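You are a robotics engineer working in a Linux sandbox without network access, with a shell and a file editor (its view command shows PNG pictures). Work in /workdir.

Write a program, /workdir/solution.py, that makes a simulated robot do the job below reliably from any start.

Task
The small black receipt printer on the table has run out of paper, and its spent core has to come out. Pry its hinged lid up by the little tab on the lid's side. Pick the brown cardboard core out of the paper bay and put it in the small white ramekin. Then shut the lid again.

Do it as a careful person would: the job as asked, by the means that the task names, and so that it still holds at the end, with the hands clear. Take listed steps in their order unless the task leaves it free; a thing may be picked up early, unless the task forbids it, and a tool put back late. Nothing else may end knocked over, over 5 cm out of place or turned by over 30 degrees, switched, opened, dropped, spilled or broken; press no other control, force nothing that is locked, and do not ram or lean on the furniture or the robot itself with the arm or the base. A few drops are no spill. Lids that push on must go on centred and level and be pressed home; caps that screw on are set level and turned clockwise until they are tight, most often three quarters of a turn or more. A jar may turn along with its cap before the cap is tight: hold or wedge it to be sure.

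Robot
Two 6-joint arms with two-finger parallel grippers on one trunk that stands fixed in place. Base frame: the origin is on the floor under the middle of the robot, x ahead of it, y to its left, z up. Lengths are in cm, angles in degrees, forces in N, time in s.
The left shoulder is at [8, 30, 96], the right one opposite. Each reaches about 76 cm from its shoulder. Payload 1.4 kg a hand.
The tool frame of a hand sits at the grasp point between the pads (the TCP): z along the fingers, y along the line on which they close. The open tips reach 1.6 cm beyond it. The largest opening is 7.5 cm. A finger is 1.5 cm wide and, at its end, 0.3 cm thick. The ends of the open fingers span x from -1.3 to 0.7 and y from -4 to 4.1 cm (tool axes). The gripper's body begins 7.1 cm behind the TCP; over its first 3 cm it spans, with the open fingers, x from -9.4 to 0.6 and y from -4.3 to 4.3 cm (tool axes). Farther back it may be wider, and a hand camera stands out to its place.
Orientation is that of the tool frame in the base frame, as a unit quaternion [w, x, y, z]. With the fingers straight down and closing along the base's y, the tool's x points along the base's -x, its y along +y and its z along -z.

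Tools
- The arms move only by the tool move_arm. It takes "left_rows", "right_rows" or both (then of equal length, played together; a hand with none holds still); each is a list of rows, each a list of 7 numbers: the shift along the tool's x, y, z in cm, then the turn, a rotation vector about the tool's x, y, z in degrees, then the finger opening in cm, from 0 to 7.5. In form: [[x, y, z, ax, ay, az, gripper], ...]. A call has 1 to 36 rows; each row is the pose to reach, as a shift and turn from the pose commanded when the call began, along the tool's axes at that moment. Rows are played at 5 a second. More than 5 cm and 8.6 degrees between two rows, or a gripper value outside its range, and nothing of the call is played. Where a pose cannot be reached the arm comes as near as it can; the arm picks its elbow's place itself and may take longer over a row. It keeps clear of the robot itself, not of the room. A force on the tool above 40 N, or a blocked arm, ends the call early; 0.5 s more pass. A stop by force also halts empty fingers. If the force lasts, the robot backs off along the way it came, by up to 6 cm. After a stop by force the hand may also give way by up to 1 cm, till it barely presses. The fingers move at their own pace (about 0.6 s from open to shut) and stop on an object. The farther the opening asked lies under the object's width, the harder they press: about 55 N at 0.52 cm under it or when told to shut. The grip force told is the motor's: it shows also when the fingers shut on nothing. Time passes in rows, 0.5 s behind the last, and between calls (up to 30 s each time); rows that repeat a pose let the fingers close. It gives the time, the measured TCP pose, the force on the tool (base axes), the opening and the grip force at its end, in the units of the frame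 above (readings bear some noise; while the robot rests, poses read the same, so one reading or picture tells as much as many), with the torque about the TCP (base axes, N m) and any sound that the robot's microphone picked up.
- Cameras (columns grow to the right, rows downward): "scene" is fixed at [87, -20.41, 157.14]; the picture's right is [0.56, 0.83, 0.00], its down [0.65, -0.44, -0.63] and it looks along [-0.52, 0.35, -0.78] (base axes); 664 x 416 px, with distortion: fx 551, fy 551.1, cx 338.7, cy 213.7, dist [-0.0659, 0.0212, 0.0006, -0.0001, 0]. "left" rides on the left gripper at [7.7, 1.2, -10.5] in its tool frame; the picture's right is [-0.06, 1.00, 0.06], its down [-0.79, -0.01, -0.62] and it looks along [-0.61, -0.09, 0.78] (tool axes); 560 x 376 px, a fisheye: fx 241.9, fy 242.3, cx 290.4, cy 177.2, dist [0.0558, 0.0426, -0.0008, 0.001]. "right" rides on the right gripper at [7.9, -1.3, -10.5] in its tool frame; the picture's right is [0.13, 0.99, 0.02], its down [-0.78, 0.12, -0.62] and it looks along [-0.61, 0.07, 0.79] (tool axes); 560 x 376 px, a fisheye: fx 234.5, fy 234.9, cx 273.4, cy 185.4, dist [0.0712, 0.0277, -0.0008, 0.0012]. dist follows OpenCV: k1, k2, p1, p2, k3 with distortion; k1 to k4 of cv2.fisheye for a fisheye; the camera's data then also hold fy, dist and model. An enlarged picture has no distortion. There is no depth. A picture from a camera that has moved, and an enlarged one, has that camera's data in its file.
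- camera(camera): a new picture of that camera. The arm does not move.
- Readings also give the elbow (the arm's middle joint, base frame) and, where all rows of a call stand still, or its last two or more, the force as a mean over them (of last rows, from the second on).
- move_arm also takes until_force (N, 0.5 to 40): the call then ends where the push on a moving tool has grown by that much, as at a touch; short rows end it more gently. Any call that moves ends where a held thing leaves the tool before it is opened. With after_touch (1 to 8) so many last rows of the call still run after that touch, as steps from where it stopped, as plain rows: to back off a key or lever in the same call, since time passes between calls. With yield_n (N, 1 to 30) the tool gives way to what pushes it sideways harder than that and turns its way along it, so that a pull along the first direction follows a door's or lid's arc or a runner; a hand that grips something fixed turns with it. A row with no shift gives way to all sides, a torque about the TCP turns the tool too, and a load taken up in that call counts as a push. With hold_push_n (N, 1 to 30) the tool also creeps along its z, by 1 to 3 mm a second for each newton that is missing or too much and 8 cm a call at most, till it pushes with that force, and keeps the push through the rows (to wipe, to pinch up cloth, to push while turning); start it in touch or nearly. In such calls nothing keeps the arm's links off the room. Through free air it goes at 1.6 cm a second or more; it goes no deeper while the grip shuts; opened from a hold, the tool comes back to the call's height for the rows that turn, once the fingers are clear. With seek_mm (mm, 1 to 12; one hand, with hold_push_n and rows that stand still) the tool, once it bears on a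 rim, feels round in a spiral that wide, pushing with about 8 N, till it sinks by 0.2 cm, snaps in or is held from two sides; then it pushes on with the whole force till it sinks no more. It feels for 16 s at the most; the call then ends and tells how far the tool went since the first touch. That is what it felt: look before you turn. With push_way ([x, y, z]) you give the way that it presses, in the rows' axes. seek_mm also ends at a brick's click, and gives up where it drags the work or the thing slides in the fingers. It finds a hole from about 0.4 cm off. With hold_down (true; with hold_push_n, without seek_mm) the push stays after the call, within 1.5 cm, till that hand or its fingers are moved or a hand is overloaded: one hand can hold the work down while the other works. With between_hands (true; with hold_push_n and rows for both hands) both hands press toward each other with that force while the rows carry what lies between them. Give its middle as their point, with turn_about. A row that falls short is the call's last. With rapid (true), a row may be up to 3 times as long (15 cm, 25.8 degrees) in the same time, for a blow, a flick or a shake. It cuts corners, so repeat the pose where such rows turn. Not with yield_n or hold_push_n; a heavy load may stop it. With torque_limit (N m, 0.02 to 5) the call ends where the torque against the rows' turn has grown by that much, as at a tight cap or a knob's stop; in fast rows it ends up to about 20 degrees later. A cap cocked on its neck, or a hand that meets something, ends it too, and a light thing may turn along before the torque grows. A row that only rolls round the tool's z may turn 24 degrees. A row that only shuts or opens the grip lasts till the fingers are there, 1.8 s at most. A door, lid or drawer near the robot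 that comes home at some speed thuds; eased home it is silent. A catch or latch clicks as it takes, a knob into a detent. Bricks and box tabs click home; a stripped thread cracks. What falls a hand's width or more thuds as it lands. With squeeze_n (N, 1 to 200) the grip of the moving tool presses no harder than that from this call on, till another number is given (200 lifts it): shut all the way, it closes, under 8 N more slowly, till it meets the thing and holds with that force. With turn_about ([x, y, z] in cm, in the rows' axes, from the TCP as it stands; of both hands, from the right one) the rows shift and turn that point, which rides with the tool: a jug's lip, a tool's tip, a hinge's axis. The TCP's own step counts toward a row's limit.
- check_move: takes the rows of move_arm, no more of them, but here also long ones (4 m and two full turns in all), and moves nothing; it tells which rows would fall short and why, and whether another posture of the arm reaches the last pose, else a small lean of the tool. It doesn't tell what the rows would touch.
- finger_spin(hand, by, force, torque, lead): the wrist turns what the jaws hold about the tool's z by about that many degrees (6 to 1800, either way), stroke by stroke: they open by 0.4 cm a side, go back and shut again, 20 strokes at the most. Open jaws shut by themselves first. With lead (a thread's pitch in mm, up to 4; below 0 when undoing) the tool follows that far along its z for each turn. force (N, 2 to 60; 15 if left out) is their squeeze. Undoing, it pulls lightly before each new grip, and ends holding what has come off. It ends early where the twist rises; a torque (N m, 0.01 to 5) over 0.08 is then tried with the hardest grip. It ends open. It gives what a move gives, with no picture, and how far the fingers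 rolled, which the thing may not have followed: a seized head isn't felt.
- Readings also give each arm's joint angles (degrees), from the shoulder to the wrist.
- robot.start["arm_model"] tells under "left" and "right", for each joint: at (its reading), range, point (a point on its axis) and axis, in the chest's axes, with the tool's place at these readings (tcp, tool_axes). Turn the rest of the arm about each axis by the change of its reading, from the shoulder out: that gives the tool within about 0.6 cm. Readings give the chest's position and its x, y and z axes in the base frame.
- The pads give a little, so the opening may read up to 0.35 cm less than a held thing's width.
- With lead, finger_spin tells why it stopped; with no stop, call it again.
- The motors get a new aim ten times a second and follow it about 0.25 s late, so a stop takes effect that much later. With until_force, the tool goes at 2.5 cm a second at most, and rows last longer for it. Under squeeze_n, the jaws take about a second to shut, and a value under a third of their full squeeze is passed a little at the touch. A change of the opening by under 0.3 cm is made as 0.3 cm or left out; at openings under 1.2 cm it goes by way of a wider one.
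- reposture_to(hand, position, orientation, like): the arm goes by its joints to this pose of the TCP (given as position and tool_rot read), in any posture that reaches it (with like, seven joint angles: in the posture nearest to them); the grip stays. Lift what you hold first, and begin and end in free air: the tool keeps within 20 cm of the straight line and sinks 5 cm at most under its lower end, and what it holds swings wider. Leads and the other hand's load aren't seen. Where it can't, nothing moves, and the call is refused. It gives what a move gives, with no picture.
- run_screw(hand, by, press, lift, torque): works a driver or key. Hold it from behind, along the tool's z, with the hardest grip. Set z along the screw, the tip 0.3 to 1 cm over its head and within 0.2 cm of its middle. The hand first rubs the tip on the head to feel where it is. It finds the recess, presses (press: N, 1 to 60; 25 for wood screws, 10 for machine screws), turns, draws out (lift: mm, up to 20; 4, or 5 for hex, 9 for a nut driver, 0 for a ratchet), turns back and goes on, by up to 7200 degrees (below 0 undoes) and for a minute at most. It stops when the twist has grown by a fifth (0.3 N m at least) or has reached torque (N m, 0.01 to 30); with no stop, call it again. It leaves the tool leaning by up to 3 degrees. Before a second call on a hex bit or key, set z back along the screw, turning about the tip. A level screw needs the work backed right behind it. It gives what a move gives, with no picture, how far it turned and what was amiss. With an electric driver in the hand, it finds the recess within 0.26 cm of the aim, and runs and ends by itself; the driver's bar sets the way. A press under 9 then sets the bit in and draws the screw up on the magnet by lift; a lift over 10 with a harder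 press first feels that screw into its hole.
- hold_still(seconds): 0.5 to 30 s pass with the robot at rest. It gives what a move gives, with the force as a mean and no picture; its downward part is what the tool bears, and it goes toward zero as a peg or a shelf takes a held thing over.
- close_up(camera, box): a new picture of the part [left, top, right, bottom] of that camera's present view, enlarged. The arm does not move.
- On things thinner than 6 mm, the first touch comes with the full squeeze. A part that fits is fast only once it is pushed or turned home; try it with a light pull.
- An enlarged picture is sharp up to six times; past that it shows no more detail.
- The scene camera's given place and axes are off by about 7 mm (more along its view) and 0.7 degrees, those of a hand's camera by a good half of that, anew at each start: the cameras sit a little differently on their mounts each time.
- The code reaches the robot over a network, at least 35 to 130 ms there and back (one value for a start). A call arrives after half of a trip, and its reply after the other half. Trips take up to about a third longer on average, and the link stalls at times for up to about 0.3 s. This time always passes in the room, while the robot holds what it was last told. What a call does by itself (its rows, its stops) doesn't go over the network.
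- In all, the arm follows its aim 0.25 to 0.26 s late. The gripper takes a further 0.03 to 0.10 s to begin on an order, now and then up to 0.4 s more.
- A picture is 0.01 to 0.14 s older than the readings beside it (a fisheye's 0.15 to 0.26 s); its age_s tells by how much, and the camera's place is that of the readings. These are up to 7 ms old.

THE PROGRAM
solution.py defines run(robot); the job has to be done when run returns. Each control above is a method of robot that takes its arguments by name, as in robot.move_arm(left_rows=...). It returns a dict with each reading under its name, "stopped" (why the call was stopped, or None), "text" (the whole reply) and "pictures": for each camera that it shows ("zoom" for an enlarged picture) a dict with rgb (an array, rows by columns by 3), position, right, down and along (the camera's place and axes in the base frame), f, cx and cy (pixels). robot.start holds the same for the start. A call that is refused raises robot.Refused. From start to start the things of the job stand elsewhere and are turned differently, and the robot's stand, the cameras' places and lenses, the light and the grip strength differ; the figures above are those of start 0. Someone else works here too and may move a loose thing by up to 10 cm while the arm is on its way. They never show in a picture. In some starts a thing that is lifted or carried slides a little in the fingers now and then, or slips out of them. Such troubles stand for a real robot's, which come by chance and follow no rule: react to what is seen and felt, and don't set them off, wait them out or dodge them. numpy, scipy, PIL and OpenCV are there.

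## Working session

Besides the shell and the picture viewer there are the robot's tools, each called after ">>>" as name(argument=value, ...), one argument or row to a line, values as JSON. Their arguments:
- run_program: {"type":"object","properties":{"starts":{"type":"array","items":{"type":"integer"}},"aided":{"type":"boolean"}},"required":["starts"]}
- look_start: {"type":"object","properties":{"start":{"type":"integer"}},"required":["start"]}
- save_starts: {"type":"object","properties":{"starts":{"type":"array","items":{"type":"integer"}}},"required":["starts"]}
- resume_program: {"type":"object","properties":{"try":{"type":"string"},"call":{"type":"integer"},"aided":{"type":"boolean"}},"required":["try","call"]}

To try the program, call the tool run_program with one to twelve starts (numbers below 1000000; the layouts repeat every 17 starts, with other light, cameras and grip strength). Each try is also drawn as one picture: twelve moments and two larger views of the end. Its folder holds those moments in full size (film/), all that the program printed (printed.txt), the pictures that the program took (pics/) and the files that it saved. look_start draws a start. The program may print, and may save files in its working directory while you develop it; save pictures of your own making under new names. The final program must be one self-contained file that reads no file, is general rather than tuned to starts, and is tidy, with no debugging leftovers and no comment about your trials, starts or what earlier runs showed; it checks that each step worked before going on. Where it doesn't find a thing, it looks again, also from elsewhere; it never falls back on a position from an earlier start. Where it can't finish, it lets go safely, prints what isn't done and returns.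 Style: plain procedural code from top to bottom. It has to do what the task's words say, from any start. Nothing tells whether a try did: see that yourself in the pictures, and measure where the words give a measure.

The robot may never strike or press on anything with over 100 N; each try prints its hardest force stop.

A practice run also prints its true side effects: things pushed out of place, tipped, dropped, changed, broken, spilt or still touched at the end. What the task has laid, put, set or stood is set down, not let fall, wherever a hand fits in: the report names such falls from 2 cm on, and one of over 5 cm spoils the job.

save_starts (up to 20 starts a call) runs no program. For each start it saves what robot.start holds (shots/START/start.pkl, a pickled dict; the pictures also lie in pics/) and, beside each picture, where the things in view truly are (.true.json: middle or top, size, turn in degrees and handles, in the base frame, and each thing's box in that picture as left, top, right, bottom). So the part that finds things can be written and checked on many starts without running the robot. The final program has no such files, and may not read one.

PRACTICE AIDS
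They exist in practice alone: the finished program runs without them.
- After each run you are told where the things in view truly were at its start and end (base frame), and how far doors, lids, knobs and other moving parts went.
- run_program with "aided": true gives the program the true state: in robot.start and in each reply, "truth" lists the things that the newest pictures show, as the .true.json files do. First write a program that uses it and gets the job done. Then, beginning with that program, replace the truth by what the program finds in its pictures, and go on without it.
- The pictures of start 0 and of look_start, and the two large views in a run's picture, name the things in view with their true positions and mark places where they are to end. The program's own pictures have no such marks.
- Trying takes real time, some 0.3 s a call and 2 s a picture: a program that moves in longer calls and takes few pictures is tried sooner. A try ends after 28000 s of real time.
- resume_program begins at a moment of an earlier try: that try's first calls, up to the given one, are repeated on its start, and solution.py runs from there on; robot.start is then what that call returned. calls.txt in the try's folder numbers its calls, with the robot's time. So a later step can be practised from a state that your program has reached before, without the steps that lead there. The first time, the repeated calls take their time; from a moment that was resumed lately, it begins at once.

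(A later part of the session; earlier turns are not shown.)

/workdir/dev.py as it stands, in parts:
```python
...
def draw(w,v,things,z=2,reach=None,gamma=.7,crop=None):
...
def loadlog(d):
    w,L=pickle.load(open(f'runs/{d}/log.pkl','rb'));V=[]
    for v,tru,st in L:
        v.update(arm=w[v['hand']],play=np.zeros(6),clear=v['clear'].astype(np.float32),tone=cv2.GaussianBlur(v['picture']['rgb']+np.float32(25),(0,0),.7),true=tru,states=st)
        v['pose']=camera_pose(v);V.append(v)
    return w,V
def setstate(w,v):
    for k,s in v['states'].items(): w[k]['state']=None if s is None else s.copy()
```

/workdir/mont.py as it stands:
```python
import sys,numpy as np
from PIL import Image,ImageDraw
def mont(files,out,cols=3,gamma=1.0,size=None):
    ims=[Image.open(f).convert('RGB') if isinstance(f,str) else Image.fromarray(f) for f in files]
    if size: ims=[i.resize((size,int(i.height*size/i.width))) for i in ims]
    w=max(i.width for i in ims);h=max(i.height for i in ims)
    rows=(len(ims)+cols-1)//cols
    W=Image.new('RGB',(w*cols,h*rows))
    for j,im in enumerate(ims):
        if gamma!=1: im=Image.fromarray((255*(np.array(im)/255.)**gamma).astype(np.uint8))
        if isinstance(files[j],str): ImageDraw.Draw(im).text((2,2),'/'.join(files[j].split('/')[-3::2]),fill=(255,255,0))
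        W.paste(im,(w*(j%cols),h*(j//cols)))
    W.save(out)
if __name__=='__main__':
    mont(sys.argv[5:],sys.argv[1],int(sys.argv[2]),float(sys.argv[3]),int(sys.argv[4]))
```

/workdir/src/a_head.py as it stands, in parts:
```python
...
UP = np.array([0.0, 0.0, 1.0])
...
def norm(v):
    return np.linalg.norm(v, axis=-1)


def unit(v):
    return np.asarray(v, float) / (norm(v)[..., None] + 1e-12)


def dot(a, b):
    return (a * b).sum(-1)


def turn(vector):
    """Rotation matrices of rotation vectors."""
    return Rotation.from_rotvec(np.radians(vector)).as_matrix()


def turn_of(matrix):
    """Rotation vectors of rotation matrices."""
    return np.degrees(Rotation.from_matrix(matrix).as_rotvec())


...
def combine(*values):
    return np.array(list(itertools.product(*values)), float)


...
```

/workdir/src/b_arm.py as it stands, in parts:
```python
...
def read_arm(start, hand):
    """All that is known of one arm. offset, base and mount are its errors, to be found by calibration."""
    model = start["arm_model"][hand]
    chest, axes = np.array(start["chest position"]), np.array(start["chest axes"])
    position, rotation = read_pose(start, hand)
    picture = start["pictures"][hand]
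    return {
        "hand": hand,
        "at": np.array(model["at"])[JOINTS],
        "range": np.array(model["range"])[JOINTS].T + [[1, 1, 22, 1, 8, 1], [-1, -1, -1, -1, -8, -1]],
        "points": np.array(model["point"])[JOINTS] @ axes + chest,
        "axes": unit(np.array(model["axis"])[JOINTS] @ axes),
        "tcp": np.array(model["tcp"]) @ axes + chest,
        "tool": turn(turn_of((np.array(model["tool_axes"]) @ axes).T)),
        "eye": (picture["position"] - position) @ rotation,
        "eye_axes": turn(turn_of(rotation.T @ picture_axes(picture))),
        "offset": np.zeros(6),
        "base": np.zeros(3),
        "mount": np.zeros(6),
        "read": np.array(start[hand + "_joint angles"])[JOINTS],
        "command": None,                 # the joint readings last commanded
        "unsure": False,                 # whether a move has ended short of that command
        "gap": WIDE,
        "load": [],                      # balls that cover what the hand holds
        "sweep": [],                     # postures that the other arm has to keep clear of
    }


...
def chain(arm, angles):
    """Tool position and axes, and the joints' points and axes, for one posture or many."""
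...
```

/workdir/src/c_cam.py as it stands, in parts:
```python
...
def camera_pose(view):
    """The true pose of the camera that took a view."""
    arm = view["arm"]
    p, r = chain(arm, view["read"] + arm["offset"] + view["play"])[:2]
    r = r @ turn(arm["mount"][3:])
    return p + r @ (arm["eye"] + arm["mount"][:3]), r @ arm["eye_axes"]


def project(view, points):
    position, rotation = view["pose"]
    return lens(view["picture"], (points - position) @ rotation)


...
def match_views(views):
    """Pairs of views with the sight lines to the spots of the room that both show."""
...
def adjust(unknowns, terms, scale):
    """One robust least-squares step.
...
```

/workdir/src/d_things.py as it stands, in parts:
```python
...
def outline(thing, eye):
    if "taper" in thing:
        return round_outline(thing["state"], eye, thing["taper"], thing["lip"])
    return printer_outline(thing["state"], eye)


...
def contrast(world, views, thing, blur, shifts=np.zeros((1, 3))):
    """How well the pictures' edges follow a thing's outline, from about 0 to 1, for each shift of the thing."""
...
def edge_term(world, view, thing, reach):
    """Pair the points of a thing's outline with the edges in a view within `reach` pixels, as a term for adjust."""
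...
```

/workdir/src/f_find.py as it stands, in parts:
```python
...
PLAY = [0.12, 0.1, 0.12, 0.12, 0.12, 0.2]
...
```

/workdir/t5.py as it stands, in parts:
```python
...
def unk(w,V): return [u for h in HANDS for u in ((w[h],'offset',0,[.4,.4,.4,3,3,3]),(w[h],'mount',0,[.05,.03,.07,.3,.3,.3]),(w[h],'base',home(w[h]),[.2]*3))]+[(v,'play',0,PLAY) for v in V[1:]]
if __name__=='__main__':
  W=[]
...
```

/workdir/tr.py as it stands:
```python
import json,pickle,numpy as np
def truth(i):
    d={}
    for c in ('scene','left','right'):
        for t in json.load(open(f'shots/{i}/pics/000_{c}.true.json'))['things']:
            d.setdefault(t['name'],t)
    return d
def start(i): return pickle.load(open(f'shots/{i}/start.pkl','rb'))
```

>>> run_program(
  starts=[11,2],
  aided=true,
)

```text
start 11: the program ran to its end; ended at 280 s after 135 calls; force stops 0; side effects: none; picture: runs/013_start11/film.png
truly, at the start (base frame, cm): receipt printer lid middle [64.1, 1.3, 86.5], turned to -0.0 degrees (shut 0.0, open 95.0); ramekin middle [48.2, 8.0, 77.5], turned -53.0 degrees; napkin middle [25.5, 11.9, 75.6], its own corners [[23.3, 23.2, 75.6], [15.1, 16.2, 75.6], [27.7, 1.0, 75.6], [36.0, 8.1, 75.6]], 100% lying open; receipt printer feed button middle [54.9, -7.0, 82.5], slid to -0.0 (shut 0.0, open 0.2); napkin middle [66.7, 43.8, 75.6], its own corners [[64.5, 55.1, 75.6], [56.3, 48.1, 75.6], [68.9, 32.9, 75.6], [77.2, 40.0, 75.6]], 100% lying open; receipt printer middle [61.8, -0.8, 81.4], turned -49.0 degrees; fork middle [67.7, 45.2, 75.8], turned -136.0 degrees; table lantern middle [77.5, 19.9, 82.2], turned -138.0 degrees
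truly, at the end (base frame, cm): receipt printer lid middle [69.7, 6.1, 91.7], turned to 94.8 degrees (shut 0.0, open 95.0); spent roll core middle [64.1, 1.1, 80.2], turned -142.0 degrees; ramekin middle [48.2, 8.0, 77.5], turned -53.0 degrees; napkin middle [25.5, 11.9, 75.6], its own corners [[23.3, 23.2, 75.6], [15.1, 16.2, 75.6], [27.7, 1.0, 75.6], [36.0, 8.1, 75.6]], 100% lying open; receipt printer feed button middle [54.9, -7.0, 82.5], slid to -0.0 (shut 0.0, open 0.2)
truly, parts that move: receipt printer lid turns from 0 (shut) to 95 (open) degrees: -0 at the start, -0 to 94.8 on the way, 94.8 at the end; receipt printer feed button slides from 0 (shut) to 2 (open) mm: -0 at the start, -0 to -0 on the way, -0 at the end
Stopped: no hand has room to take the core. Not done: put the core in the ramekin, shut the lid.

start 2: the program ran to its end; ended at 284 s after 145 calls; force stops 0; side effects: none; picture: runs/013_start2/film.png
truly, at the start (base frame, cm): receipt printer lid middle [61.2, -15.8, 86.2], turned to -0.0 degrees (shut 0.0, open 95.0); spent roll core middle [61.0, -15.8, 79.9], turned 177.0 degrees; ramekin middle [53.6, 7.2, 77.1], turned 140.0 degrees; napkin middle [41.0, 18.9, 75.2], its own corners [[47.3, 28.4, 75.2], [36.5, 29.2, 75.2], [35.0, 9.5, 75.2], [45.8, 8.8, 75.2]], 100% lying open; receipt printer feed button middle [48.8, -15.2, 82.1], slid to -0.0 (shut 0.0, open 0.2); receipt printer middle [58.0, -15.7, 81.1], turned -93.0 degrees; receipt printer cord middle [66.1, -25.0, 76.9]; receipt printer plug middle [68.3, -31.1, 77.4], turned 175.0 degrees; fork middle [70.3, -30.2, 75.4], turned -3.0 degrees; napkin middle [71.5, -29.9, 75.2], its own corners [[65.2, -39.5, 75.2], [76.0, -40.2, 75.2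], [77.5, -20.6, 75.2], [66.7, -19.8, 75.2]], 100% lying open
truly, at the end (base frame, cm): receipt printer lid middle [61.1, -16.0, 86.2], turned to -0.0 degrees (shut 0.0, open 95.0); spent roll core middle [53.9, 6.8, 79.3], turned 145.0 degrees; ramekin middle [53.6, 7.2, 77.1], turned 140.0 degrees; receipt printer feed button middle [48.7, -15.3, 82.1], slid to -0.0 (shut 0.0, open 0.2); napkin middle [41.0, 18.9, 75.2], its own corners [[47.3, 28.4, 75.2], [36.5, 29.2, 75.2], [35.0, 9.5, 75.2], [45.8, 8.8, 75.2]], 100% lying open; receipt printer middle [58.0, -15.9, 81.1], turned -94.0 degrees; receipt printer cord middle [66.0, -25.3, 76.9]; receipt printer plug middle [68.3, -31.3, 77.4], turned 176.0 degrees
truly, parts that move: receipt printer lid turns from 0 (shut) to 95 (open) degrees: -0 at the start, -0 to 92.4 on the way, -0 at the end; receipt printer feed button slides from 0 (shut) to 2 (open) mm: -0 at the start, -0 to -0 on the way, -0 at the end
Done: the core is in the ramekin and the lid is shut.
```

```bash
cd /workdir; cut -c1-260 runs/013_start11/notes.txt runs/013_start2/notes.txt
```

```text
 38.8 c34 v16 cpu 11 printer 0.39 [ 61.67  -0.9   75.5  -48.71   0.51] | P[61.8, -0.8, 81.4] -49.0 L-0.0 R[48.2, 8.0, 77.5] CNone None
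 38.8 c34 v16 cpu 14 ramekin 0.35 [48.2   8.09 75.6  -0.01  0.    3.79  3.94] | P[61.8, -0.8, 81.4] -49.0 L-0.0 R[48.2, 8.0, 77.5] CNone None
 59.2 c38 v18 cpu 14 moved? 0.28 0.19 [0. 0. 0.] | P[61.8, -0.8, 81.4] -49.0 L-0.0 R[48.2, 8.0, 77.5] CNone None
 80.5 c60 v18 cpu 14 pried 16 20 22.67 1.21 | P[61.9, -0.9, 81.4] -49.0 L57.7 R[48.2, 8.0, 77.5] CNone None
106.2 c71 v20 cpu 15 printer 0.41 [ 62.07  -0.75  75.61 -48.93  56.75] | P[61.9, -0.9, 81.4] -49.0 L57.7 R[48.2, 8.0, 77.5] C[64.1, 1.1, 80.2] 0
106.2 c71 v20 cpu 16 ramekin 0.40 [48.43  8.16 75.6   0.   -0.    3.94  3.92] | P[61.9, -0.9, 81.4] -49.0 L57.7 R[48.2, 8.0, 77.5] C[64.1, 1.1, 80.2] 0
112.2 c73 v21 cpu 16 moved? 0.23 0.26 [-1. -1.  0.] | P[61.9, -0.9, 81.4] -49.0 L57.7 R[48.2, 8.0, 77.5] C[64.1, 1.1, 80.2] 0
130.2 c80 v23 cpu 17 printer 0.39 [ 62.08  -0.75  75.6  -49.04  56.74] | P[61.9, -0.9, 81.4] -49.0 L57.7 R[48.2, 8.0, 77.5] C[64.1, 1.1, 80.2] 0
130.2 c80 v23 cpu 18 ramekin 0.42 [48.42  8.16 75.6   0.   -0.    3.95  3.92] | P[61.9, -0.9, 81.4] -49.0 L57.7 R[48.2, 8.0, 77.5] C[64.1, 1.1, 80.2] 0
136.4 c82 v24 cpu 18 moved? 0.24 0.25 [-1. -1.  0.] | P[61.9, -0.9, 81.4] -49.0 L57.7 R[48.2, 8.0, 77.5] C[64.1, 1.1, 80.2] 0
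160.9 c92 v26 cpu 19 printer 0.39 [ 62.08  -0.88  75.6  -48.79  94.32] | P[61.9, -0.9, 81.4] -49.0 L94.8 R[48.2, 8.0, 77.5] C[64.2, 1.1, 80.2] 0
160.9 c92 v26 cpu 20 ramekin 0.40 [48.3   7.83 75.6   0.    0.    3.86  3.89] | P[61.9, -0.9, 81.4] -49.0 L94.8 R[48.2, 8.0, 77.5] C[64.2, 1.1, 80.2] 0
178.2 c98 v28 cpu 21 printer 0.37 [ 61.86  -0.68  75.6  -48.82  91.25] | P[61.9, -0.9, 81.4] -49.0 L94.8 R[48.2, 8.0, 77.5] C[64.2, 1.1, 80.2] 0
178.2 c98 v28 cpu 21 ramekin 0.31 [48.07  8.28 75.6   0.   -0.    4.11  3.9 ] | P[61.9, -0.9, 81.4] -49.0 L94.8 R[48.2, 8.0, 77.5] C[64.2, 1.1, 80.2] 0
178.2 c98 v28 cpu 21 core [np.float64(0.29), np.float64(0.1)] [64.12  1.33 76.61 -0.05 -0.04  7.62  1.05] | P[61.9, -0.9, 81.4] -49.0 L94.8 R[48.2, 8.0, 77.5] C[64.2, 1.1, 80.2] 0
178.2 c98 v28 cpu 22 take left 45 5.82 [24.42 72.1  35.43 27.69 83.79 -6.86] | P[61.9, -0.9, 81.4] -49.0 L94.8 R[48.2, 8.0, 77.5] C[64.2, 1.1, 80.2] 0
189.5 c105 v29 cpu 22 moved? -0.03 0.16 [-0.5 -2.   0. ] | P[61.9, -0.9, 81.4] -49.0 L94.8 R[48.2, 8.0, 77.5] C[64.2, 1.1, 80.2] 0
212.4 c113 v31 cpu 24 printer 0.33 [ 61.98  -0.78  75.6  -48.94  89.64] | P[61.9, -0.9, 81.4] -49.0 L94.8 R[48.2, 8.0, 77.5] C[64.2, 1.1, 80.2] 0
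212.4 c113 v31 cpu 24 ramekin 0.19 [47.23  7.92 75.6   0.   -0.    3.84  3.99] | P[61.9, -0.9, 81.4] -49.0 L94.8 R[48.2, 8.0, 77.5] C[64.2, 1.1, 80.2] 0
212.4 c113 v31 cpu 24 core [np.float64(0.21), np.float64(0.08)] [63.67  0.54 76.6  -0.02  0.03  7.21  1.  ] | P[61.9, -0.9, 81.4] -49.0 L94.8 R[48.2, 8.0, 77.5] C[64.2, 1.1, 80.2] 0
231.5 c119 v33 cpu 26 printer 0.39 [ 62.03  -0.77  75.6  -48.89  90.6 ] | P[61.9, -0.9, 81.4] -49.0 L94.8 R[48.2, 8.0, 77.5] C[64.2, 1.1, 80.2] 0
231.5 c119 v33 cpu 26 ramekin 0.27 [48.25  8.2  75.6   0.    0.    3.96  3.91] | P[61.9, -0.9, 81.4] -49.0 L94.8 R[48.2, 8.0, 77.5] C[64.2, 1.1, 80.2] 0
231.5 c119 v33 cpu 36 core [np.float64(0.3), np.float64(0.07), np.float64(0.06), np.float64(0.11), np.float64(0.03), np.float64(0.05), np.float64(0.22), np.float64(0.03), np.float64(0.11)] [64.34  1.19 76.62 -0.09 -0.03  7.45  1.05] | P[61.9, -0.9, 81.4] -49.0
231.5 c119 v33 cpu 38 take left 45 5.65 [24.66 72.56 35.09 27.11 84.74 -6.06] | P[61.9, -0.9, 81.4] -49.0 L94.8 R[48.2, 8.0, 77.5] C[64.2, 1.1, 80.2] 0
254.4 c126 v34 cpu 38 moved? -0.04 0.16 [-0.5 -2.   0. ] | P[61.9, -0.9, 81.4] -49.0 L94.8 R[48.2, 8.0, 77.5] C[64.2, 1.1, 80.2] 0
279.5 c135 v36 cpu 39 printer 0.30 [ 61.99  -0.75  75.6  -48.86  88.55] | P[61.9, -0.9, 81.4] -49.0 L94.8 R[48.2, 8.0, 77.5] C[64.1, 1.1, 80.2] 0
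279.5 c135 v36 cpu 39 ramekin 0.20 [47.1   7.9  75.6   0.    0.    4.15  3.94] | P[61.9, -0.9, 81.4] -49.0 L94.8 R[48.2, 8.0, 77.5] C[64.1, 1.1, 80.2] 0
279.5 c135 v36 cpu 39 core [np.float64(0.25), np.float64(0.06)] [63.42  0.4  76.59 -0.01 -0.02  7.04  1.03] | P[61.9, -0.9, 81.4] -49.0 L94.8 R[48.2, 8.0, 77.5] C[64.1, 1.1, 80.2] 0
279.5 c135 v36 cpu 42 end [-0.16  0.07  0.29 -6.21 -1.11 -0.69] [ 0.45 -0.41 -0.04  2.29  2.4   3.79] | P[61.9, -0.9, 81.4] -49.0 L94.8 R[48.2, 8.0, 77.5] C[64.1, 1.1, 80.2] 0
 39.5 c34 v16 cpu 11 printer 0.32 [ 58.01 -15.67  74.89 -92.75   0.36] | P[58.0, -15.7, 81.1] -93.0 L-0.0 R[53.6, 7.2, 77.1] C[61.0, -15.8, 79.9] 0
 39.5 c34 v16 cpu 14 ramekin 0.45 [53.58  7.17 75.05  0.   -0.    3.93  4.26] | P[58.0, -15.7, 81.1] -93.0 L-0.0 R[53.6, 7.2, 77.1] C[61.0, -15.8, 79.9] 0
 60.3 c38 v18 cpu 15 moved? 0.25 0.17 [0. 0. 0.] | P[58.0, -15.7, 81.1] -93.0 L-0.0 R[53.6, 7.2, 77.1] C[61.0, -15.8, 79.9] 0
 80.3 c57 v18 cpu 15 pried 16 20 17.80 1.37 | P[58.0, -15.9, 81.0] -94.0 L54.9 R[53.6, 7.2, 77.1] C[61.0, -15.8, 79.9] 0
106.2 c68 v20 cpu 16 printer 0.42 [ 58.16 -15.95  75.05 -93.03  54.78] | P[58.0, -15.9, 81.1] -94.0 L54.9 R[53.6, 7.2, 77.1] C[61.1, -16.0, 79.9] 0
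106.2 c68 v20 cpu 16 ramekin 0.25 [53.61  6.86 75.05 -0.   -0.    3.96  4.2 ] | P[58.0, -15.9, 81.1] -94.0 L54.9 R[53.6, 7.2, 77.1] C[61.1, -16.0, 79.9] 0
112.2 c70 v21 cpu 17 moved? 0.31 0.25 [ 0.  -0.5  0. ] | P[58.0, -15.9, 81.1] -94.0 L54.9 R[53.6, 7.2, 77.1] C[61.1, -16.0, 79.9] 0
137.7 c81 v23 cpu 18 printer 0.50 [ 58.25 -16.07  75.05 -93.31  92.64] | P[58.0, -15.9, 81.1] -94.0 L92.4 R[53.6, 7.2, 77.1] C[61.1, -16.0, 79.9] 0
137.7 c81 v23 cpu 18 ramekin 0.24 [53.74  6.75 75.05  0.   -0.    3.96  4.2 ] | P[58.0, -15.9, 81.1] -94.0 L92.4 R[53.6, 7.2, 77.1] C[61.1, -16.0, 79.9] 0
156.2 c87 v25 cpu 20 printer 0.48 [ 58.17 -16.04  75.05 -93.29  91.07] | P[58.0, -15.9, 81.1] -94.0 L92.4 R[53.6, 7.2, 77.1] C[61.1, -16.0, 79.9] 0
156.2 c87 v25 cpu 20 ramekin 0.18 [53.89  7.08 75.05  0.   -0.    3.94  4.16] | P[58.0, -15.9, 81.1] -94.0 L92.4 R[53.6, 7.2, 77.1] C[61.1, -16.0, 79.9] 0
156.2 c87 v25 cpu 20 core [np.float64(0.45), np.float64(0.02)] [ 61.3  -16.13  76.06  -0.03   0.     7.6    1.  ] | P[58.0, -15.9, 81.1] -94.0 L92.4 R[53.6, 7.2, 77.1] C[61.1, -16.0, 79.9] 0
156.2 c87 v25 cpu 21 take right 35 5.80 [ 10.26  54.31  64.56  30.77  71.34 -28.99] | P[58.0, -15.9, 81.1] -94.0 L92.4 R[53.6, 7.2, 77.1] C[61.1, -16.0, 79.9] 0
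165.0 c91 v26 cpu 22 moved? 0.43 0.20 [-0.5  0.   0. ] | P[58.0, -15.9, 81.1] -94.0 L92.4 R[53.6, 7.2, 77.1] C[61.1, -16.0, 79.9] 0
171.9 c95 v26 cpu 22 grip 2.02 7.80 | P[58.0, -15.9, 81.0] -94.0 L92.4 R[53.6, 7.2, 77.1] C[61.5, -16.3, 79.9] 1
182.6 c101 v27 cpu 22 moved? 0.28 0.02 [-0.5  0.   0. ] | P[58.0, -15.9, 81.1] -94.0 L92.4 R[53.6, 7.2, 77.1] C[53.4, 6.6, 84.4] 1
186.9 c105 v27 cpu 22 set [ 0.01 -0.    0.08] | P[58.0, -15.9, 81.1] -94.0 L92.4 R[53.6, 7.2, 77.1] C[53.9, 6.9, 79.3] 1
208.1 c115 v29 cpu 23 printer 0.37 [ 58.1  -16.05  75.04 -95.12  92.69] | P[58.0, -15.9, 81.1] -94.0 L92.4 R[53.6, 7.2, 77.1] C[53.9, 6.8, 79.3] 0
208.1 c115 v29 cpu 23 ramekin 0.51 [53.39  7.06 75.04 -0.   -0.    4.66  4.13] | P[58.0, -15.9, 81.1] -94.0 L92.4 R[53.6, 7.2, 77.1] C[53.9, 6.8, 79.3] 0
208.1 c115 v29 cpu 23 core [np.float64(0.03), np.float64(0.24)] [53.27  6.7  75.85  0.04  0.04  8.17  0.98] | P[58.0, -15.9, 81.1] -94.0 L92.4 R[53.6, 7.2, 77.1] C[53.9, 6.8, 79.3] 0
208.1 c115 v29 cpu 24 shut right [ 8.99 49.44 54.36 21.2  89.91 -0.06] [ 13.66  26.18 112.4  -13.5   93.73   2.62] | P[58.0, -15.9, 81.1] -94.0 L92.4 R[53.6, 7.2, 77.1] C[53.9, 6.8, 79.3] 0
213.4 c117 v30 cpu 24 moved? 0.08 0.16 [-3.  -2.5  0. ] | P[58.0, -15.9, 81.1] -94.0 L92.4 R[53.6, 7.2, 77.1] C[53.9, 6.8, 79.3] 0
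230.7 c124 v32 cpu 25 printer 0.51 [ 58.23 -16.1   75.04 -93.26  92.57] | P[58.0, -15.9, 81.1] -94.0 L92.4 R[53.6, 7.2, 77.1] C[53.9, 6.8, 79.3] 0
230.7 c124 v32 cpu 26 ramekin 0.09 [42.46 16.48 75.04 -0.    0.    4.33  4.13] | P[58.0, -15.9, 81.1] -94.0 L92.4 R[53.6, 7.2, 77.1] C[53.9, 6.8, 79.3] 0
245.6 c130 v34 cpu 27 printer 0.52 [ 58.22 -16.03  75.04 -93.3   92.28] | P[58.0, -15.9, 81.1] -94.0 L92.4 R[53.6, 7.2, 77.1] C[53.9, 6.8, 79.3] 0
245.6 c130 v34 cpu 28 ramekin 0.24 [53.77  7.03 75.04  0.   -0.    3.89  4.26] | P[58.0, -15.9, 81.1] -94.0 L92.4 R[53.6, 7.2, 77.1] C[53.9, 6.8, 79.3] 0
245.6 c130 v34 cpu 29 shut right [ 9.33 50.18 52.97 21.84 89.91 -0.06] [ 13.48  26.5  111.91 -13.35  93.3    2.32] | P[58.0, -15.9, 81.1] -94.0 L92.4 R[53.6, 7.2, 77.1] C[53.9, 6.8, 79.3] 0
252.4 c132 v35 cpu 29 moved? 0.07 0.16 [-3.  -2.5  0. ] | P[58.0, -15.9, 81.1] -94.0 L92.4 R[53.6, 7.2, 77.1] C[53.9, 6.8, 79.3] 0
259.1 c134 v35 cpu 29 down [-0.74 -2.49 12.36] | P[58.0, -15.9, 81.1] -94.0 L2.5 R[53.6, 7.2, 77.1] C[53.9, 6.8, 79.3] 0
260.4 c135 v35 cpu 29 down [-0.74 -2.47 12.17] | P[58.0, -15.9, 81.0] -94.0 L2.0 R[53.6, 7.2, 77.1] C[53.9, 6.8, 79.3] 0
263.2 c136 v35 cpu 29 !! None ['heard: click'] | P[58.0, -15.9, 81.0] -94.0 L-0.0 R[53.6, 7.2, 77.1] C[53.9, 6.8, 79.3] 0
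263.2 c136 v35 cpu 29 down [-1.38 -2.51 10.65] | P[58.0, -15.9, 81.0] -94.0 L-0.0 R[53.6, 7.2, 77.1] C[53.9, 6.8, 79.3] 0
284.4 c145 v37 cpu 30 printer 0.50 [ 58.03 -16.03  75.04 -93.27  -0.06] | P[58.0, -15.9, 81.1] -94.0 L-0.0 R[53.6, 7.2, 77.1] C[53.9, 6.8, 79.3] 0
284.4 c145 v37 cpu 30 ramekin 0.19 [53.5   6.67 75.04  0.   -0.    3.93  4.19] | P[58.0, -15.9, 81.1] -94.0 L-0.0 R[53.6, 7.2, 77.1] C[53.9, 6.8, 79.3] 0
284.4 c145 v37 cpu 30 end [ 0.35 -0.09 -0.08  2.99  1.81  1.59] [ 0.25 -0.01  0.06 -0.94  0.92  0.74] | P[58.0, -15.9, 81.1] -94.0 L-0.0 R[53.6, 7.2, 77.1] C[53.9, 6.8, 79.3] 0
```

View /workdir/runs/013_start2/film.png

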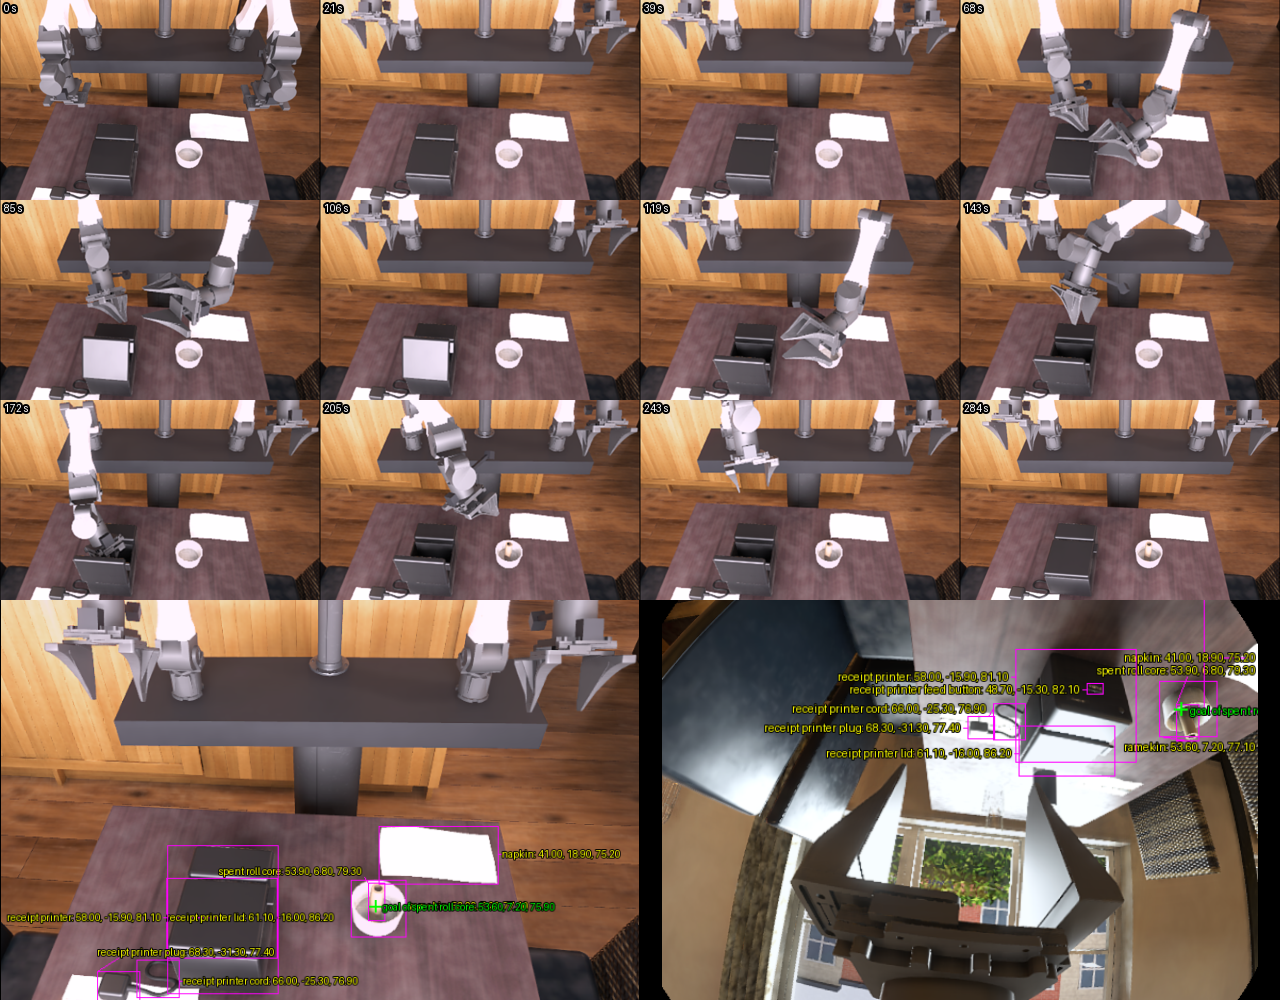

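```bash
cd /workdir && cat > sv.py <<'E'
"python3 sv.py run idx... : views with the outlines believed at the time"
from dev import *
ims=[]
for a in sys.argv[1:]:
    if 'start' in a: w,V=loadlog(a);continue
    k=int(a.rstrip('+'));v=V[k];setstate(w,V[min(k+2,len(V)-1)] if a.endswith('+') else v)
    im=draw(w,v,[w[k] for k in ('printer','ramekin','core')],1,gamma=.6);cv2.putText(im,a+' '+v['hand'],(4,14),0,.5,(255,255,0));ims.append(im)
mont(ims,'v/m.png',3 if len(ims)!=4 else 2)
E
python3 sv.py 013_start11 20 26+ 27+ 28 29+ 30+ 013_start2 25 26 29
```

```text
(no output)
```

View /workdir/v/m.png

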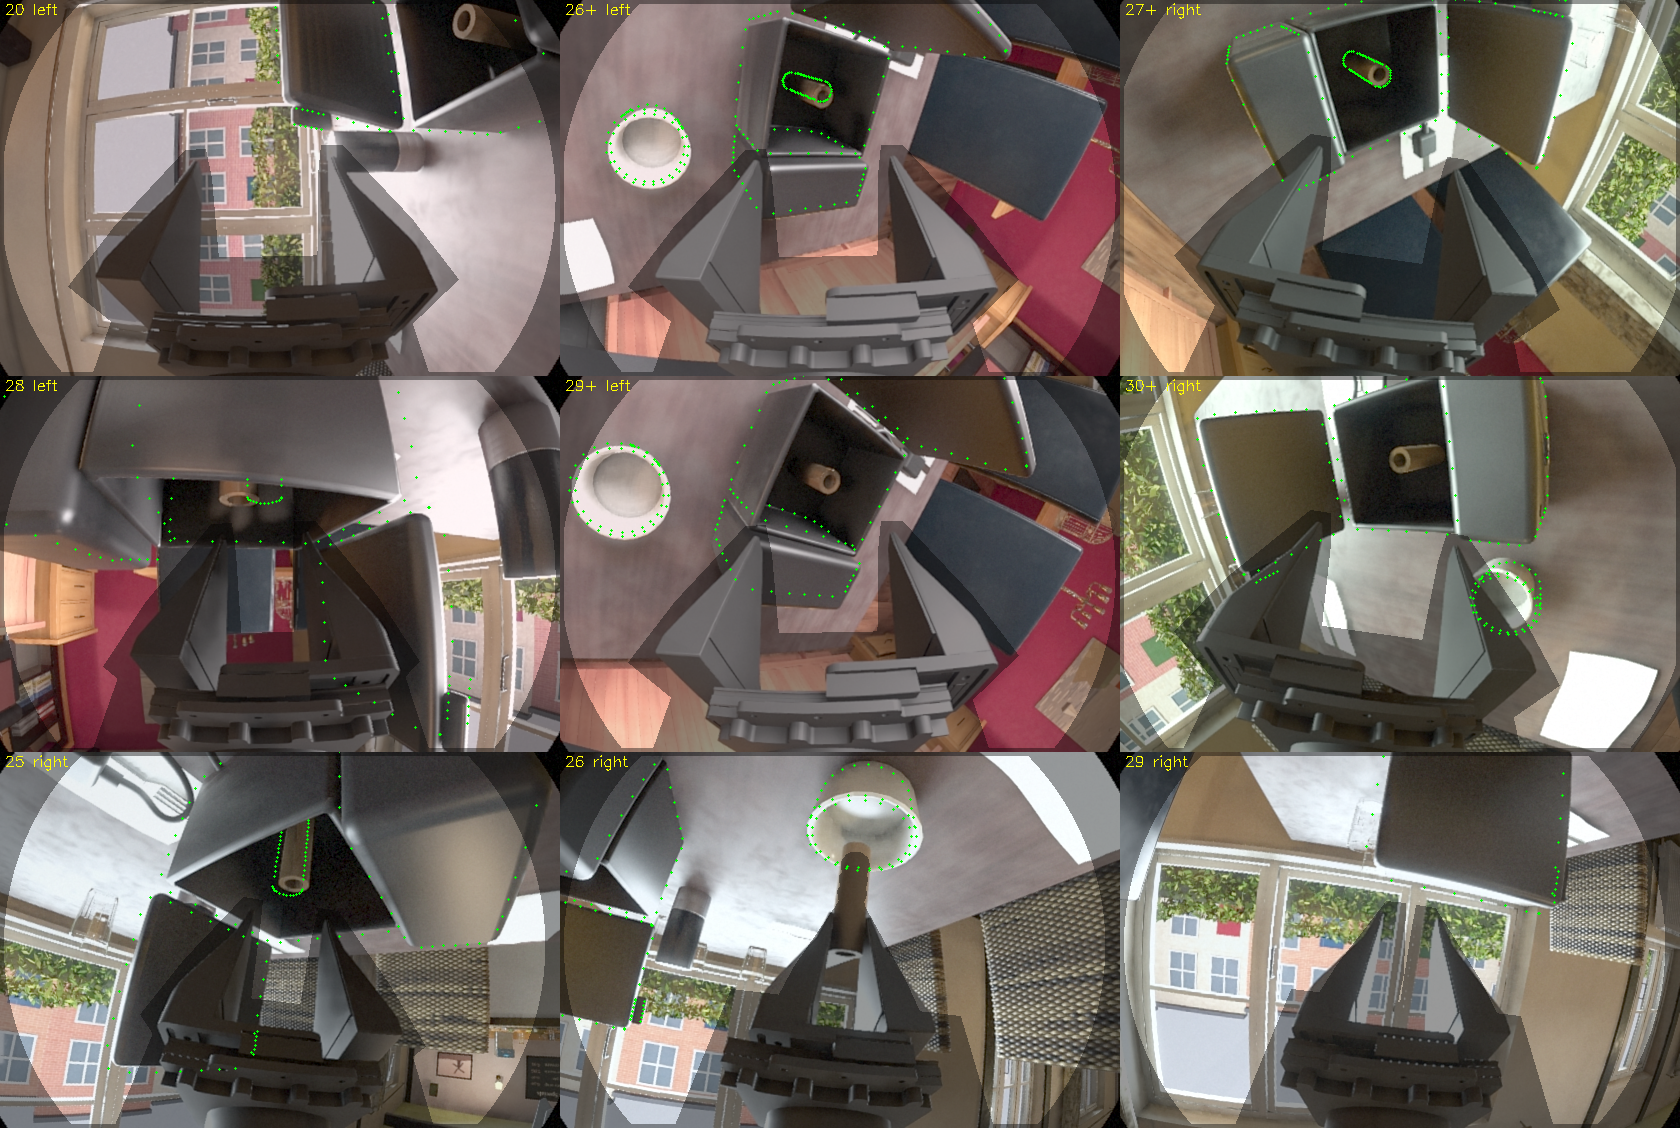

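```bash
cd /workdir && cat >> dev.py <<'E'
def truestates(w,v):
    t=v['true'];p=t['receipt printer'];r=t['ramekin']
    w['printer']['state']=np.array(p['centre'][:2]+[p['centre'][2]-5.92,p['yaw'],t['receipt printer lid']['now']])
    w['ramekin']['state']=np.array(r['centre'][:2]+[r['foot_top_z'][0],0,0,r['size'][2],r['size'][0]/2])
E
cat > t17.py <<'E'
from dev import *
w,V=loadlog(sys.argv[1])
for k,v in enumerate(V):
    if v['hand']!=sys.argv[2] or k in(0,8): continue
    truestates(w,v);pr=w['printer'];ra=w['ramekin'];c0=contrast(w,[v],pr,1)[0];best=(-1,)
    for s in combine((-1,0,1),[0],[0],(-1.5,0,1.5),(-3,0,3),[0]):
        v['play']=s.copy();v['pose']=camera_pose(v);c=contrast(w,[v],pr,4)[0]+.5*contrast(w,[v],ra,4)[0]
        best=max(best,(c,list(s)))
    v['play']=np.array(best[1]);v['pose']=camera_pose(v)
    for reach in (14,10,7,5,3,2): adjust([(v,'play',0,[.5,.3,.3,1,1,1])],[edge_term(w,v,t,reach) for t in (pr,ra)],1.5*reach)
    a=v['arm'];q=v['read']+a['offset'];p0,r0=chain(a,q)[:2];p1,r1=chain(a,q+v['play'])[:2]
    print(k,q.round(),'%.2f %.2f'%(c0,contrast(w,[v],pr,1)[0]),v['play'].round(1),p1-p0,turn_of(r1@r0.T).round(1))
E
export OMP_NUM_THREADS=1 OPENBLAS_NUM_THREADS=1; python3 t17.py 013_start11 left; echo; python3 t17.py 013_start2 right
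```

```text
1 [ 22.   8.  93.  38.  75. -20.] 0.37 0.41 [ 0.1 -0.   0.  -0.1  0.2  0. ] [ 0.02 -0.    0.  ] [ 0.1 -0.1  0.1]
2 [ 53.  25.  78.  45. 121.   2.] 0.29 0.36 [ 0.   0.2  0.   0.2 -0.1 -0.7] [-0.06  0.05 -0.15] [ 0.7  0.3 -0.6]
3 [27. 34. 60. 54. 85. 30.] 0.43 0.47 [ 0.1  0.2  0.1 -0.2  0.1 -0.1] [ 0.03 -0.06 -0.2 ] [ 0.2  0.  -0.1]
4 [13. 32. 73. 45. 65. 68.] 0.47 0.47 [ 0.3 -0.1 -0.1  0.2  0.5  0.3] [-0.09 -0.18  0.04] [0.3 0.  0.1]
5 [ 10.   2. 146. -32.  60.  82.] 0.27 0.29 [ 0.5  0.1 -0.2  0.   0.7 -0.1] [ 0.1 -0.2  0. ] [ 0.3 -0.2  0.1]
6 [ 3. 40. 70. 46. 41. 22.] 0.38 0.45 [ 0.3 -0.  -0.1 -0.4  0.6  0.8] [ 0.15 -0.18  0.03] [0.3 0.  0.5]
7 [ 15.  40.  53.  60.  61. -29.] 0.21 0.34 [-0.1  0.2  0.1 -0.6  0.8  0.3] [ 0.31  0.16 -0.19] [ 0.5 -0.4  0.6]
16 [ 25.  33. 118. -36. 100.  95.] 0.29 0.32 [-0.2  0.3 -0.3 -0.3  0.1 -0.7] [ 0.2   0.14 -0.08] [ 0.6 -0.4 -0. ]
18 [ 23.  21.  82.  38.  76. -60.] 0.39 0.42 [ 0.5 -0.2 -0.   0.2  0.6  0.4] [-0.23 -0.23  0.09] [0.3 0.  0.2]
20 [ 25.  37. 120. -66. 116.  90.] 0.15 0.32 [ 0.  -0.1 -0.1 -0.3  0.3 -0.6] [0.06 0.05 0.23] [ 0.4 -0.4  0.3]
21 [ 22.  21.  81.  38.  76. -60.] 0.36 0.37 [ 0.6 -0.2 -0.   0.2  0.7  0.4] [-0.22 -0.26  0.12] [ 0.3 -0.1  0.2]
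23 [ 25.  37. 120. -67. 116.  90.] 0.19 0.32 [ 0.   0.  -0.1 -0.3  0.2 -0.6] [0.06 0.03 0.17] [ 0.4 -0.4  0.2]
24 [ 22.  21.  82.  37.  77. -60.] 0.39 0.42 [ 0.1 -0.3 -0.1  0.4 -0.   0.2] [-0.15 -0.01  0.21] [-0.1  0.1  0.1]
26 [ 31.  47.  53.  48.  93. -90.] 0.19 0.38 [-0.4  0.5  0.1 -0.6 -0.2  0. ] [ 0.32  0.24 -0.43] [-0.1  0.1  0.3]
28 [24. 68. 31. 36. 84. -7.] 0.05 0.20 [ 0.1  0.1  0.1  1.   1.2 -0.8] [-0.22  0.41 -0.46] [1.7 0.5 0.2]
29 [ 36.  57.  39.  54. 103. -74.] 0.16 0.33 [-0.9  0.7  0.3 -1.4 -0.2 -0.1] [ 0.75  0.56 -0.66] [-0.3 -0.3  0.7]
31 [ 33.  45.  57.  46.  96. -85.] 0.23 0.35 [-0.2  0.3  0.1 -0.2 -0.1  0.1] [ 0.1   0.12 -0.33] [-0.   0.2  0.2]
33 [25. 68. 32. 34. 85. -6.] 0.01 0.17 [-0.2  0.5  0.2 -0.7  1.1 -0.6] [ 0.34  0.47 -0.59] [ 1.1 -0.5  0.6]
34 [ 36.  58.  37.  55. 103. -74.] 0.14 0.33 [-1.   0.8  0.2 -1.9 -0.1 -0. ] [ 0.92  0.55 -0.62] [-0.6 -0.6  0.9]

9 [ 23.   7.  93.  44.  78. -17.] 0.32 0.29 [-0.1 -0.2 -0.1  0.1 -0.   0.2] [-0.01 -0.09  0.16] [ 0.2 -0.  -0.3]
10 [ 54.  25.  78.  50. 124.   4.] 0.25 0.22 [ 0.1 -0.1 -0.1  0.2  0.3 -0. ] [-0.05 -0.02  0.11] [-0.2 -0.2  0. ]
11 [28. 35. 56. 60. 87. 32.] 0.30 0.34 [-0.3 -0.2 -0.   0.1 -0.3 -0.1] [ 0.04 -0.17  0.2 ] [ 0.2 -0.  -0. ]
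12 [14. 33. 69. 53. 66. 70.] 0.28 0.30 [ 0.2  0.   0.  -0.2  0.1 -0.2] [-0.01  0.11 -0.04] [-0.1 -0.2  0.3]
13 [ 10.   1. 144. -24.  62.  83.] 0.12 0.09 [-0.6 -0.1  0.1 -0.1 -0.8 -0.2] [-0.03 -0.2   0.12] [ 0.3 -0.1  0.2]
14 [ 3. 41. 67. 52. 43. 24.] 0.34 0.39 [-0.2 -0.2  0.   0.  -0.5 -0.1] [ 0.01 -0.11  0.22] [ 0.5 -0.2  0. ]
15 [ 16.  39.  54.  65.  63. -27.] 0.30 0.37 [-0.3 -0.1 -0.1  0.1 -0.2  0.1] [ 0.02 -0.16  0.17] [ 0.2  0.  -0.3]
17 [ 16.  19. 108.   9.  87.  41.] 0.09 0.20 [-0.5 -0.1  0.1 -0.1 -0.3  0.4] [ 0.09 -0.25  0.12] [ 0.5  0.  -0.5]
19 [  7.  19.  78.  52.  66. -35.] 0.23 0.37 [-0.2 -0.5 -0.2  0.3 -0.1  0. ] [-0.08 -0.16  0.44] [ 0.2 -0.3 -0.2]
22 [  6.  20.  78.  53.  66. -35.] 0.22 0.41 [-0.1 -0.4 -0.2  0.2 -0.1  0.1] [-0.05 -0.08  0.37] [ 0.2 -0.3 -0.2]
24 [ 27.  43.  58.  60. 105. -71.] 0.31 0.48 [-0.2 -0.3 -0.1  0.1 -0.4  0.7] [-0.02 -0.05  0.25] [ 0.8 -0.2 -0.7]
25 [ 10.  50.  61.  38.  71. -29.] 0.11 0.30 [-0.1 -0.4  0.1 -0.1  0.4  0.2] [ 0.13 -0.18  0.38] [-0.1 -0.5 -0.5]
26 [ 40.  60.  44.  44. 104.  20.] 0.29 0.40 [ 0.3 -0.   0.1 -0.1  0.7  0.1] [-0.06  0.06  0.01] [-0.4 -0.3 -0.2]
28 [25. 47. 51. 62. 75. 71.] 0.18 0.22 [-0.3 -0.1 -0.   0.2 -0.  -0.2] [ 0.05 -0.25  0.11] [-0.1  0.  -0.1]
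29 [ 9. 50. 44. 31. 90.  0.] 0.08 0.17 [-0.  -0.3 -0.2 -0.6 -0.  -0.2] [ 0.21 -0.04  0.72] [-0.  -1.2  0.1]
31 [  6.  20.  78.  52.  66. -35.] 0.23 0.43 [-0.2 -0.4 -0.2  0.3 -0.2  0.1] [-0.06 -0.13  0.37] [ 0.3 -0.3 -0.2]
33 [19. 29. 58. 65. 91.  1.] 0.35 0.46 [ 0.1 -0.5 -0.2  0.3  0.1  0.1] [-0.13 -0.04  0.46] [ 0.1 -0.4 -0.1]
34 [ 9. 51. 43. 31. 90. -0.] 0.04 0.16 [-0.3 -0.4 -0.2 -0.3 -0.1 -0.1] [ 0.15 -0.31  0.69] [ 0.1 -0.9 -0.2]
36 [  6.  20.  78.  52.  66. -34.] 0.30 0.44 [-0.2 -0.2 -0.1 -0.  -0.3  0.4] [ 0.02 -0.02  0.23] [ 0.4 -0.1 -0.3]
```

```bash
cd /workdir && cat > t18.py <<'E'
import dev
from dev import *
def camera_pose2(view):
    a=view['arm'];q=view['read']
    p,r,pts,ax=chain(a,q)
    if 'lever' not in view: view['lever']=dot(ax,np.cross((p+r@[-4.4,0,-10])-pts,-UP))
    lv=view['lever']
    q2=q+a['offset']+view['play']+a['sag']*lv/[1,40,20,10,10,1]+a['gain']*(q-a['at'])/50+a['lash']*np.tanh(lv/1.)
    p,r,pts,ax=chain(a,q2)
    p=p+a['len'][0]*unit(pts[2]-pts[1])+a['len'][1]*unit(pts[3]-pts[2])
    T=turn([*a['tilt'],0]);p=pts[0]+T@(p-pts[0]);r=T@r
    r=r@turn(a['mount'][3:])
    return p+r@(a['eye']+a['mount'][:3]),r@a['eye_axes']
dev.camera_pose=camera_pose2
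def fixed(view,P,pix,N): return dot(project(view,P)-pix,N)
def prep(run,hand):
    w,V=loadlog(run);a=w[hand]
    for k,n in (('sag',6),('gain',6),('lash',6),('len',2),('tilt',2)): a[k]=np.zeros(n)
    V=[v for v in V if v['hand']==hand and 'receipt printer' in v['true']];T=[]
    for v in V:
        truestates(w,v);pr=w['printer'];ra=w['ramekin'];best=(-9,)
        for s in combine((-1,0,1),(-.7,0,.7),[0],(-1.5,0,1.5),(-2,0,2),[0]):
            v['play']=s.copy();v['pose']=camera_pose2(v);c=contrast(w,[v],pr,3)[0]+.5*contrast(w,[v],ra,3)[0]
            best=max(best,(c,list(s)))
        v['play']=np.array(best[1]);v['pose']=camera_pose2(v)
        for reach in (14,10,7,5,3,2): adjust([(v,'play',0,[.7,.5,.5,1,1,1])],[edge_term(w,v,t,reach) for t in (pr,ra)],1.5*reach)
        for t in (pr,ra):
            _,(_,_,eye,ch,pix,N)=edge_term(w,v,t,2);T.append((fixed,(v,outline(t,eye)[0][ch],pix,N)))
    M=[(match_misses,p) for p in match_views(V) if norm(p[0]['pose'][0]-p[1]['pose'][0])>3]
    return w,a,V,T,M
if __name__=='__main__':
    w,a,V,T,M=prep(*sys.argv[1:3]);print(len(V),len(M),a['offset'],a['base'],a['mount'])
    keep={k:a[k].copy() for k in ('offset','base','mount','sag','gain','lash','len','tilt')}
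    for extra in ((),('sag',),('gain',),('lash',),('len',),('tilt',),('sag','gain','lash','len','tilt')):
        for k in keep: a[k]=keep[k].copy()
        U=[(a,'offset',0,[2,2,2,4,4,4]),(a,'base',0,[2]*3),(a,'mount',0,[.1,.1,.1,.4,.4,.4])]+[(a,k,0,[1]*len(a[k])) for k in extra]+[(v,'play',0,PLAY) for v in V]
        for v in V: v['pose']=camera_pose2(v)
        for sc in (8,4,2): adjust(U,T+M,sc)
        P=np.array([v['play'] for v in V]);m=np.concatenate([f(*x) for f,x in T+M])
        print(extra,'chi %.0f'%((P/PLAY)**2).sum(),'data %.0f'%(m**2/(1+m**2)).sum(),P.std(0),a['offset'],a['base'],*[a[k] for k in extra])
E
export OMP_NUM_THREADS=1 OPENBLAS_NUM_THREADS=1; (python3 t18.py 013_start11 left; python3 t18.py 013_start11 right) > v/a.txt 2>&1 & (python3 t18.py 013_start2 right;python3 t18.py 013_start2 left) >v/b.txt 2>&1; wait; cat v/a.txt v/b.txt
```

```text
Traceback (most recent call last):
  File "/workdir/t18.py", line 32, in <module>
    w,a,V,T,M=prep(*sys.argv[1:3]);print(len(V),len(M),a['offset'],a['base'],a['mount'])
              ~~~~^^^^^^^^^^^^^^^^
  File "/workdir/t18.py", line 17, in prep
    w,V=loadlog(run);a=w[hand]
        ~~~~~~~^^^^^
  File "/workdir/dev.py", line 35, in loadlog
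    v['pose']=camera_pose(v);V.append(v)
              ~~~~~~~~~~~^^^
  File "/workdir/t18.py", line 8, in camera_pose2
    q2=q+a['offset']+view['play']+a['sag']*lv/[1,40,20,10,10,1]+a['gain']*(q-a['at'])/50+a['lash']*np.tanh(lv/1.)
                                  ~^^^^^^^
KeyError: 'sag'
Traceback (most recent call last):
  File "/workdir/t18.py", line 32, in <module>
    w,a,V,T,M=prep(*sys.argv[1:3]);print(len(V),len(M),a['offset'],a['base'],a['mount'])
              ~~~~^^^^^^^^^^^^^^^^
  File "/workdir/t18.py", line 17, in prep
    w,V=loadlog(run);a=w[hand]
        ~~~~~~~^^^^^
  File "/workdir/dev.py", line 35, in loadlog
    v['pose']=camera_pose(v);V.append(v)
              ~~~~~~~~~~~^^^
  File "/workdir/t18.py", line 8, in camera_pose2
    q2=q+a['offset']+view['play']+a['sag']*lv/[1,40,20,10,10,1]+a['gain']*(q-a['at'])/50+a['lash']*np.tanh(lv/1.)
                                  ~^^^^^^^
KeyError: 'sag'
Traceback (most recent call last):
  File "/workdir/t18.py", line 32, in <module>
    w,a,V,T,M=prep(*sys.argv[1:3]);print(len(V),len(M),a['offset'],a['base'],a['mount'])
              ~~~~^^^^^^^^^^^^^^^^
  File "/workdir/t18.py", line 17, in prep
    w,V=loadlog(run);a=w[hand]
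        ~~~~~~~^^^^^
  File "/workdir/dev.py", line 35, in loadlog
    v['pose']=camera_pose(v);V.append(v)
              ~~~~~~~~~~~^^^
  File "/workdir/t18.py", line 8, in camera_pose2
    q2=q+a['offset']+view['play']+a['sag']*lv/[1,40,20,10,10,1]+a['gain']*(q-a['at'])/50+a['lash']*np.tanh(lv/1.)
                                  ~^^^^^^^
KeyError: 'sag'
Traceback (most recent call last):
  File "/workdir/t18.py", line 32, in <module>
    w,a,V,T,M=prep(*sys.argv[1:3]);print(len(V),len(M),a['offset'],a['base'],a['mount'])
              ~~~~^^^^^^^^^^^^^^^^
  File "/workdir/t18.py", line 17, in prep
    w,V=loadlog(run);a=w[hand]
        ~~~~~~~^^^^^
  File "/workdir/dev.py", line 35, in loadlog
    v['pose']=camera_pose(v);V.append(v)
              ~~~~~~~~~~~^^^
  File "/workdir/t18.py", line 8, in camera_pose2
    q2=q+a['offset']+view['play']+a['sag']*lv/[1,40,20,10,10,1]+a['gain']*(q-a['at'])/50+a['lash']*np.tanh(lv/1.)
                                  ~^^^^^^^
KeyError: 'sag'
```

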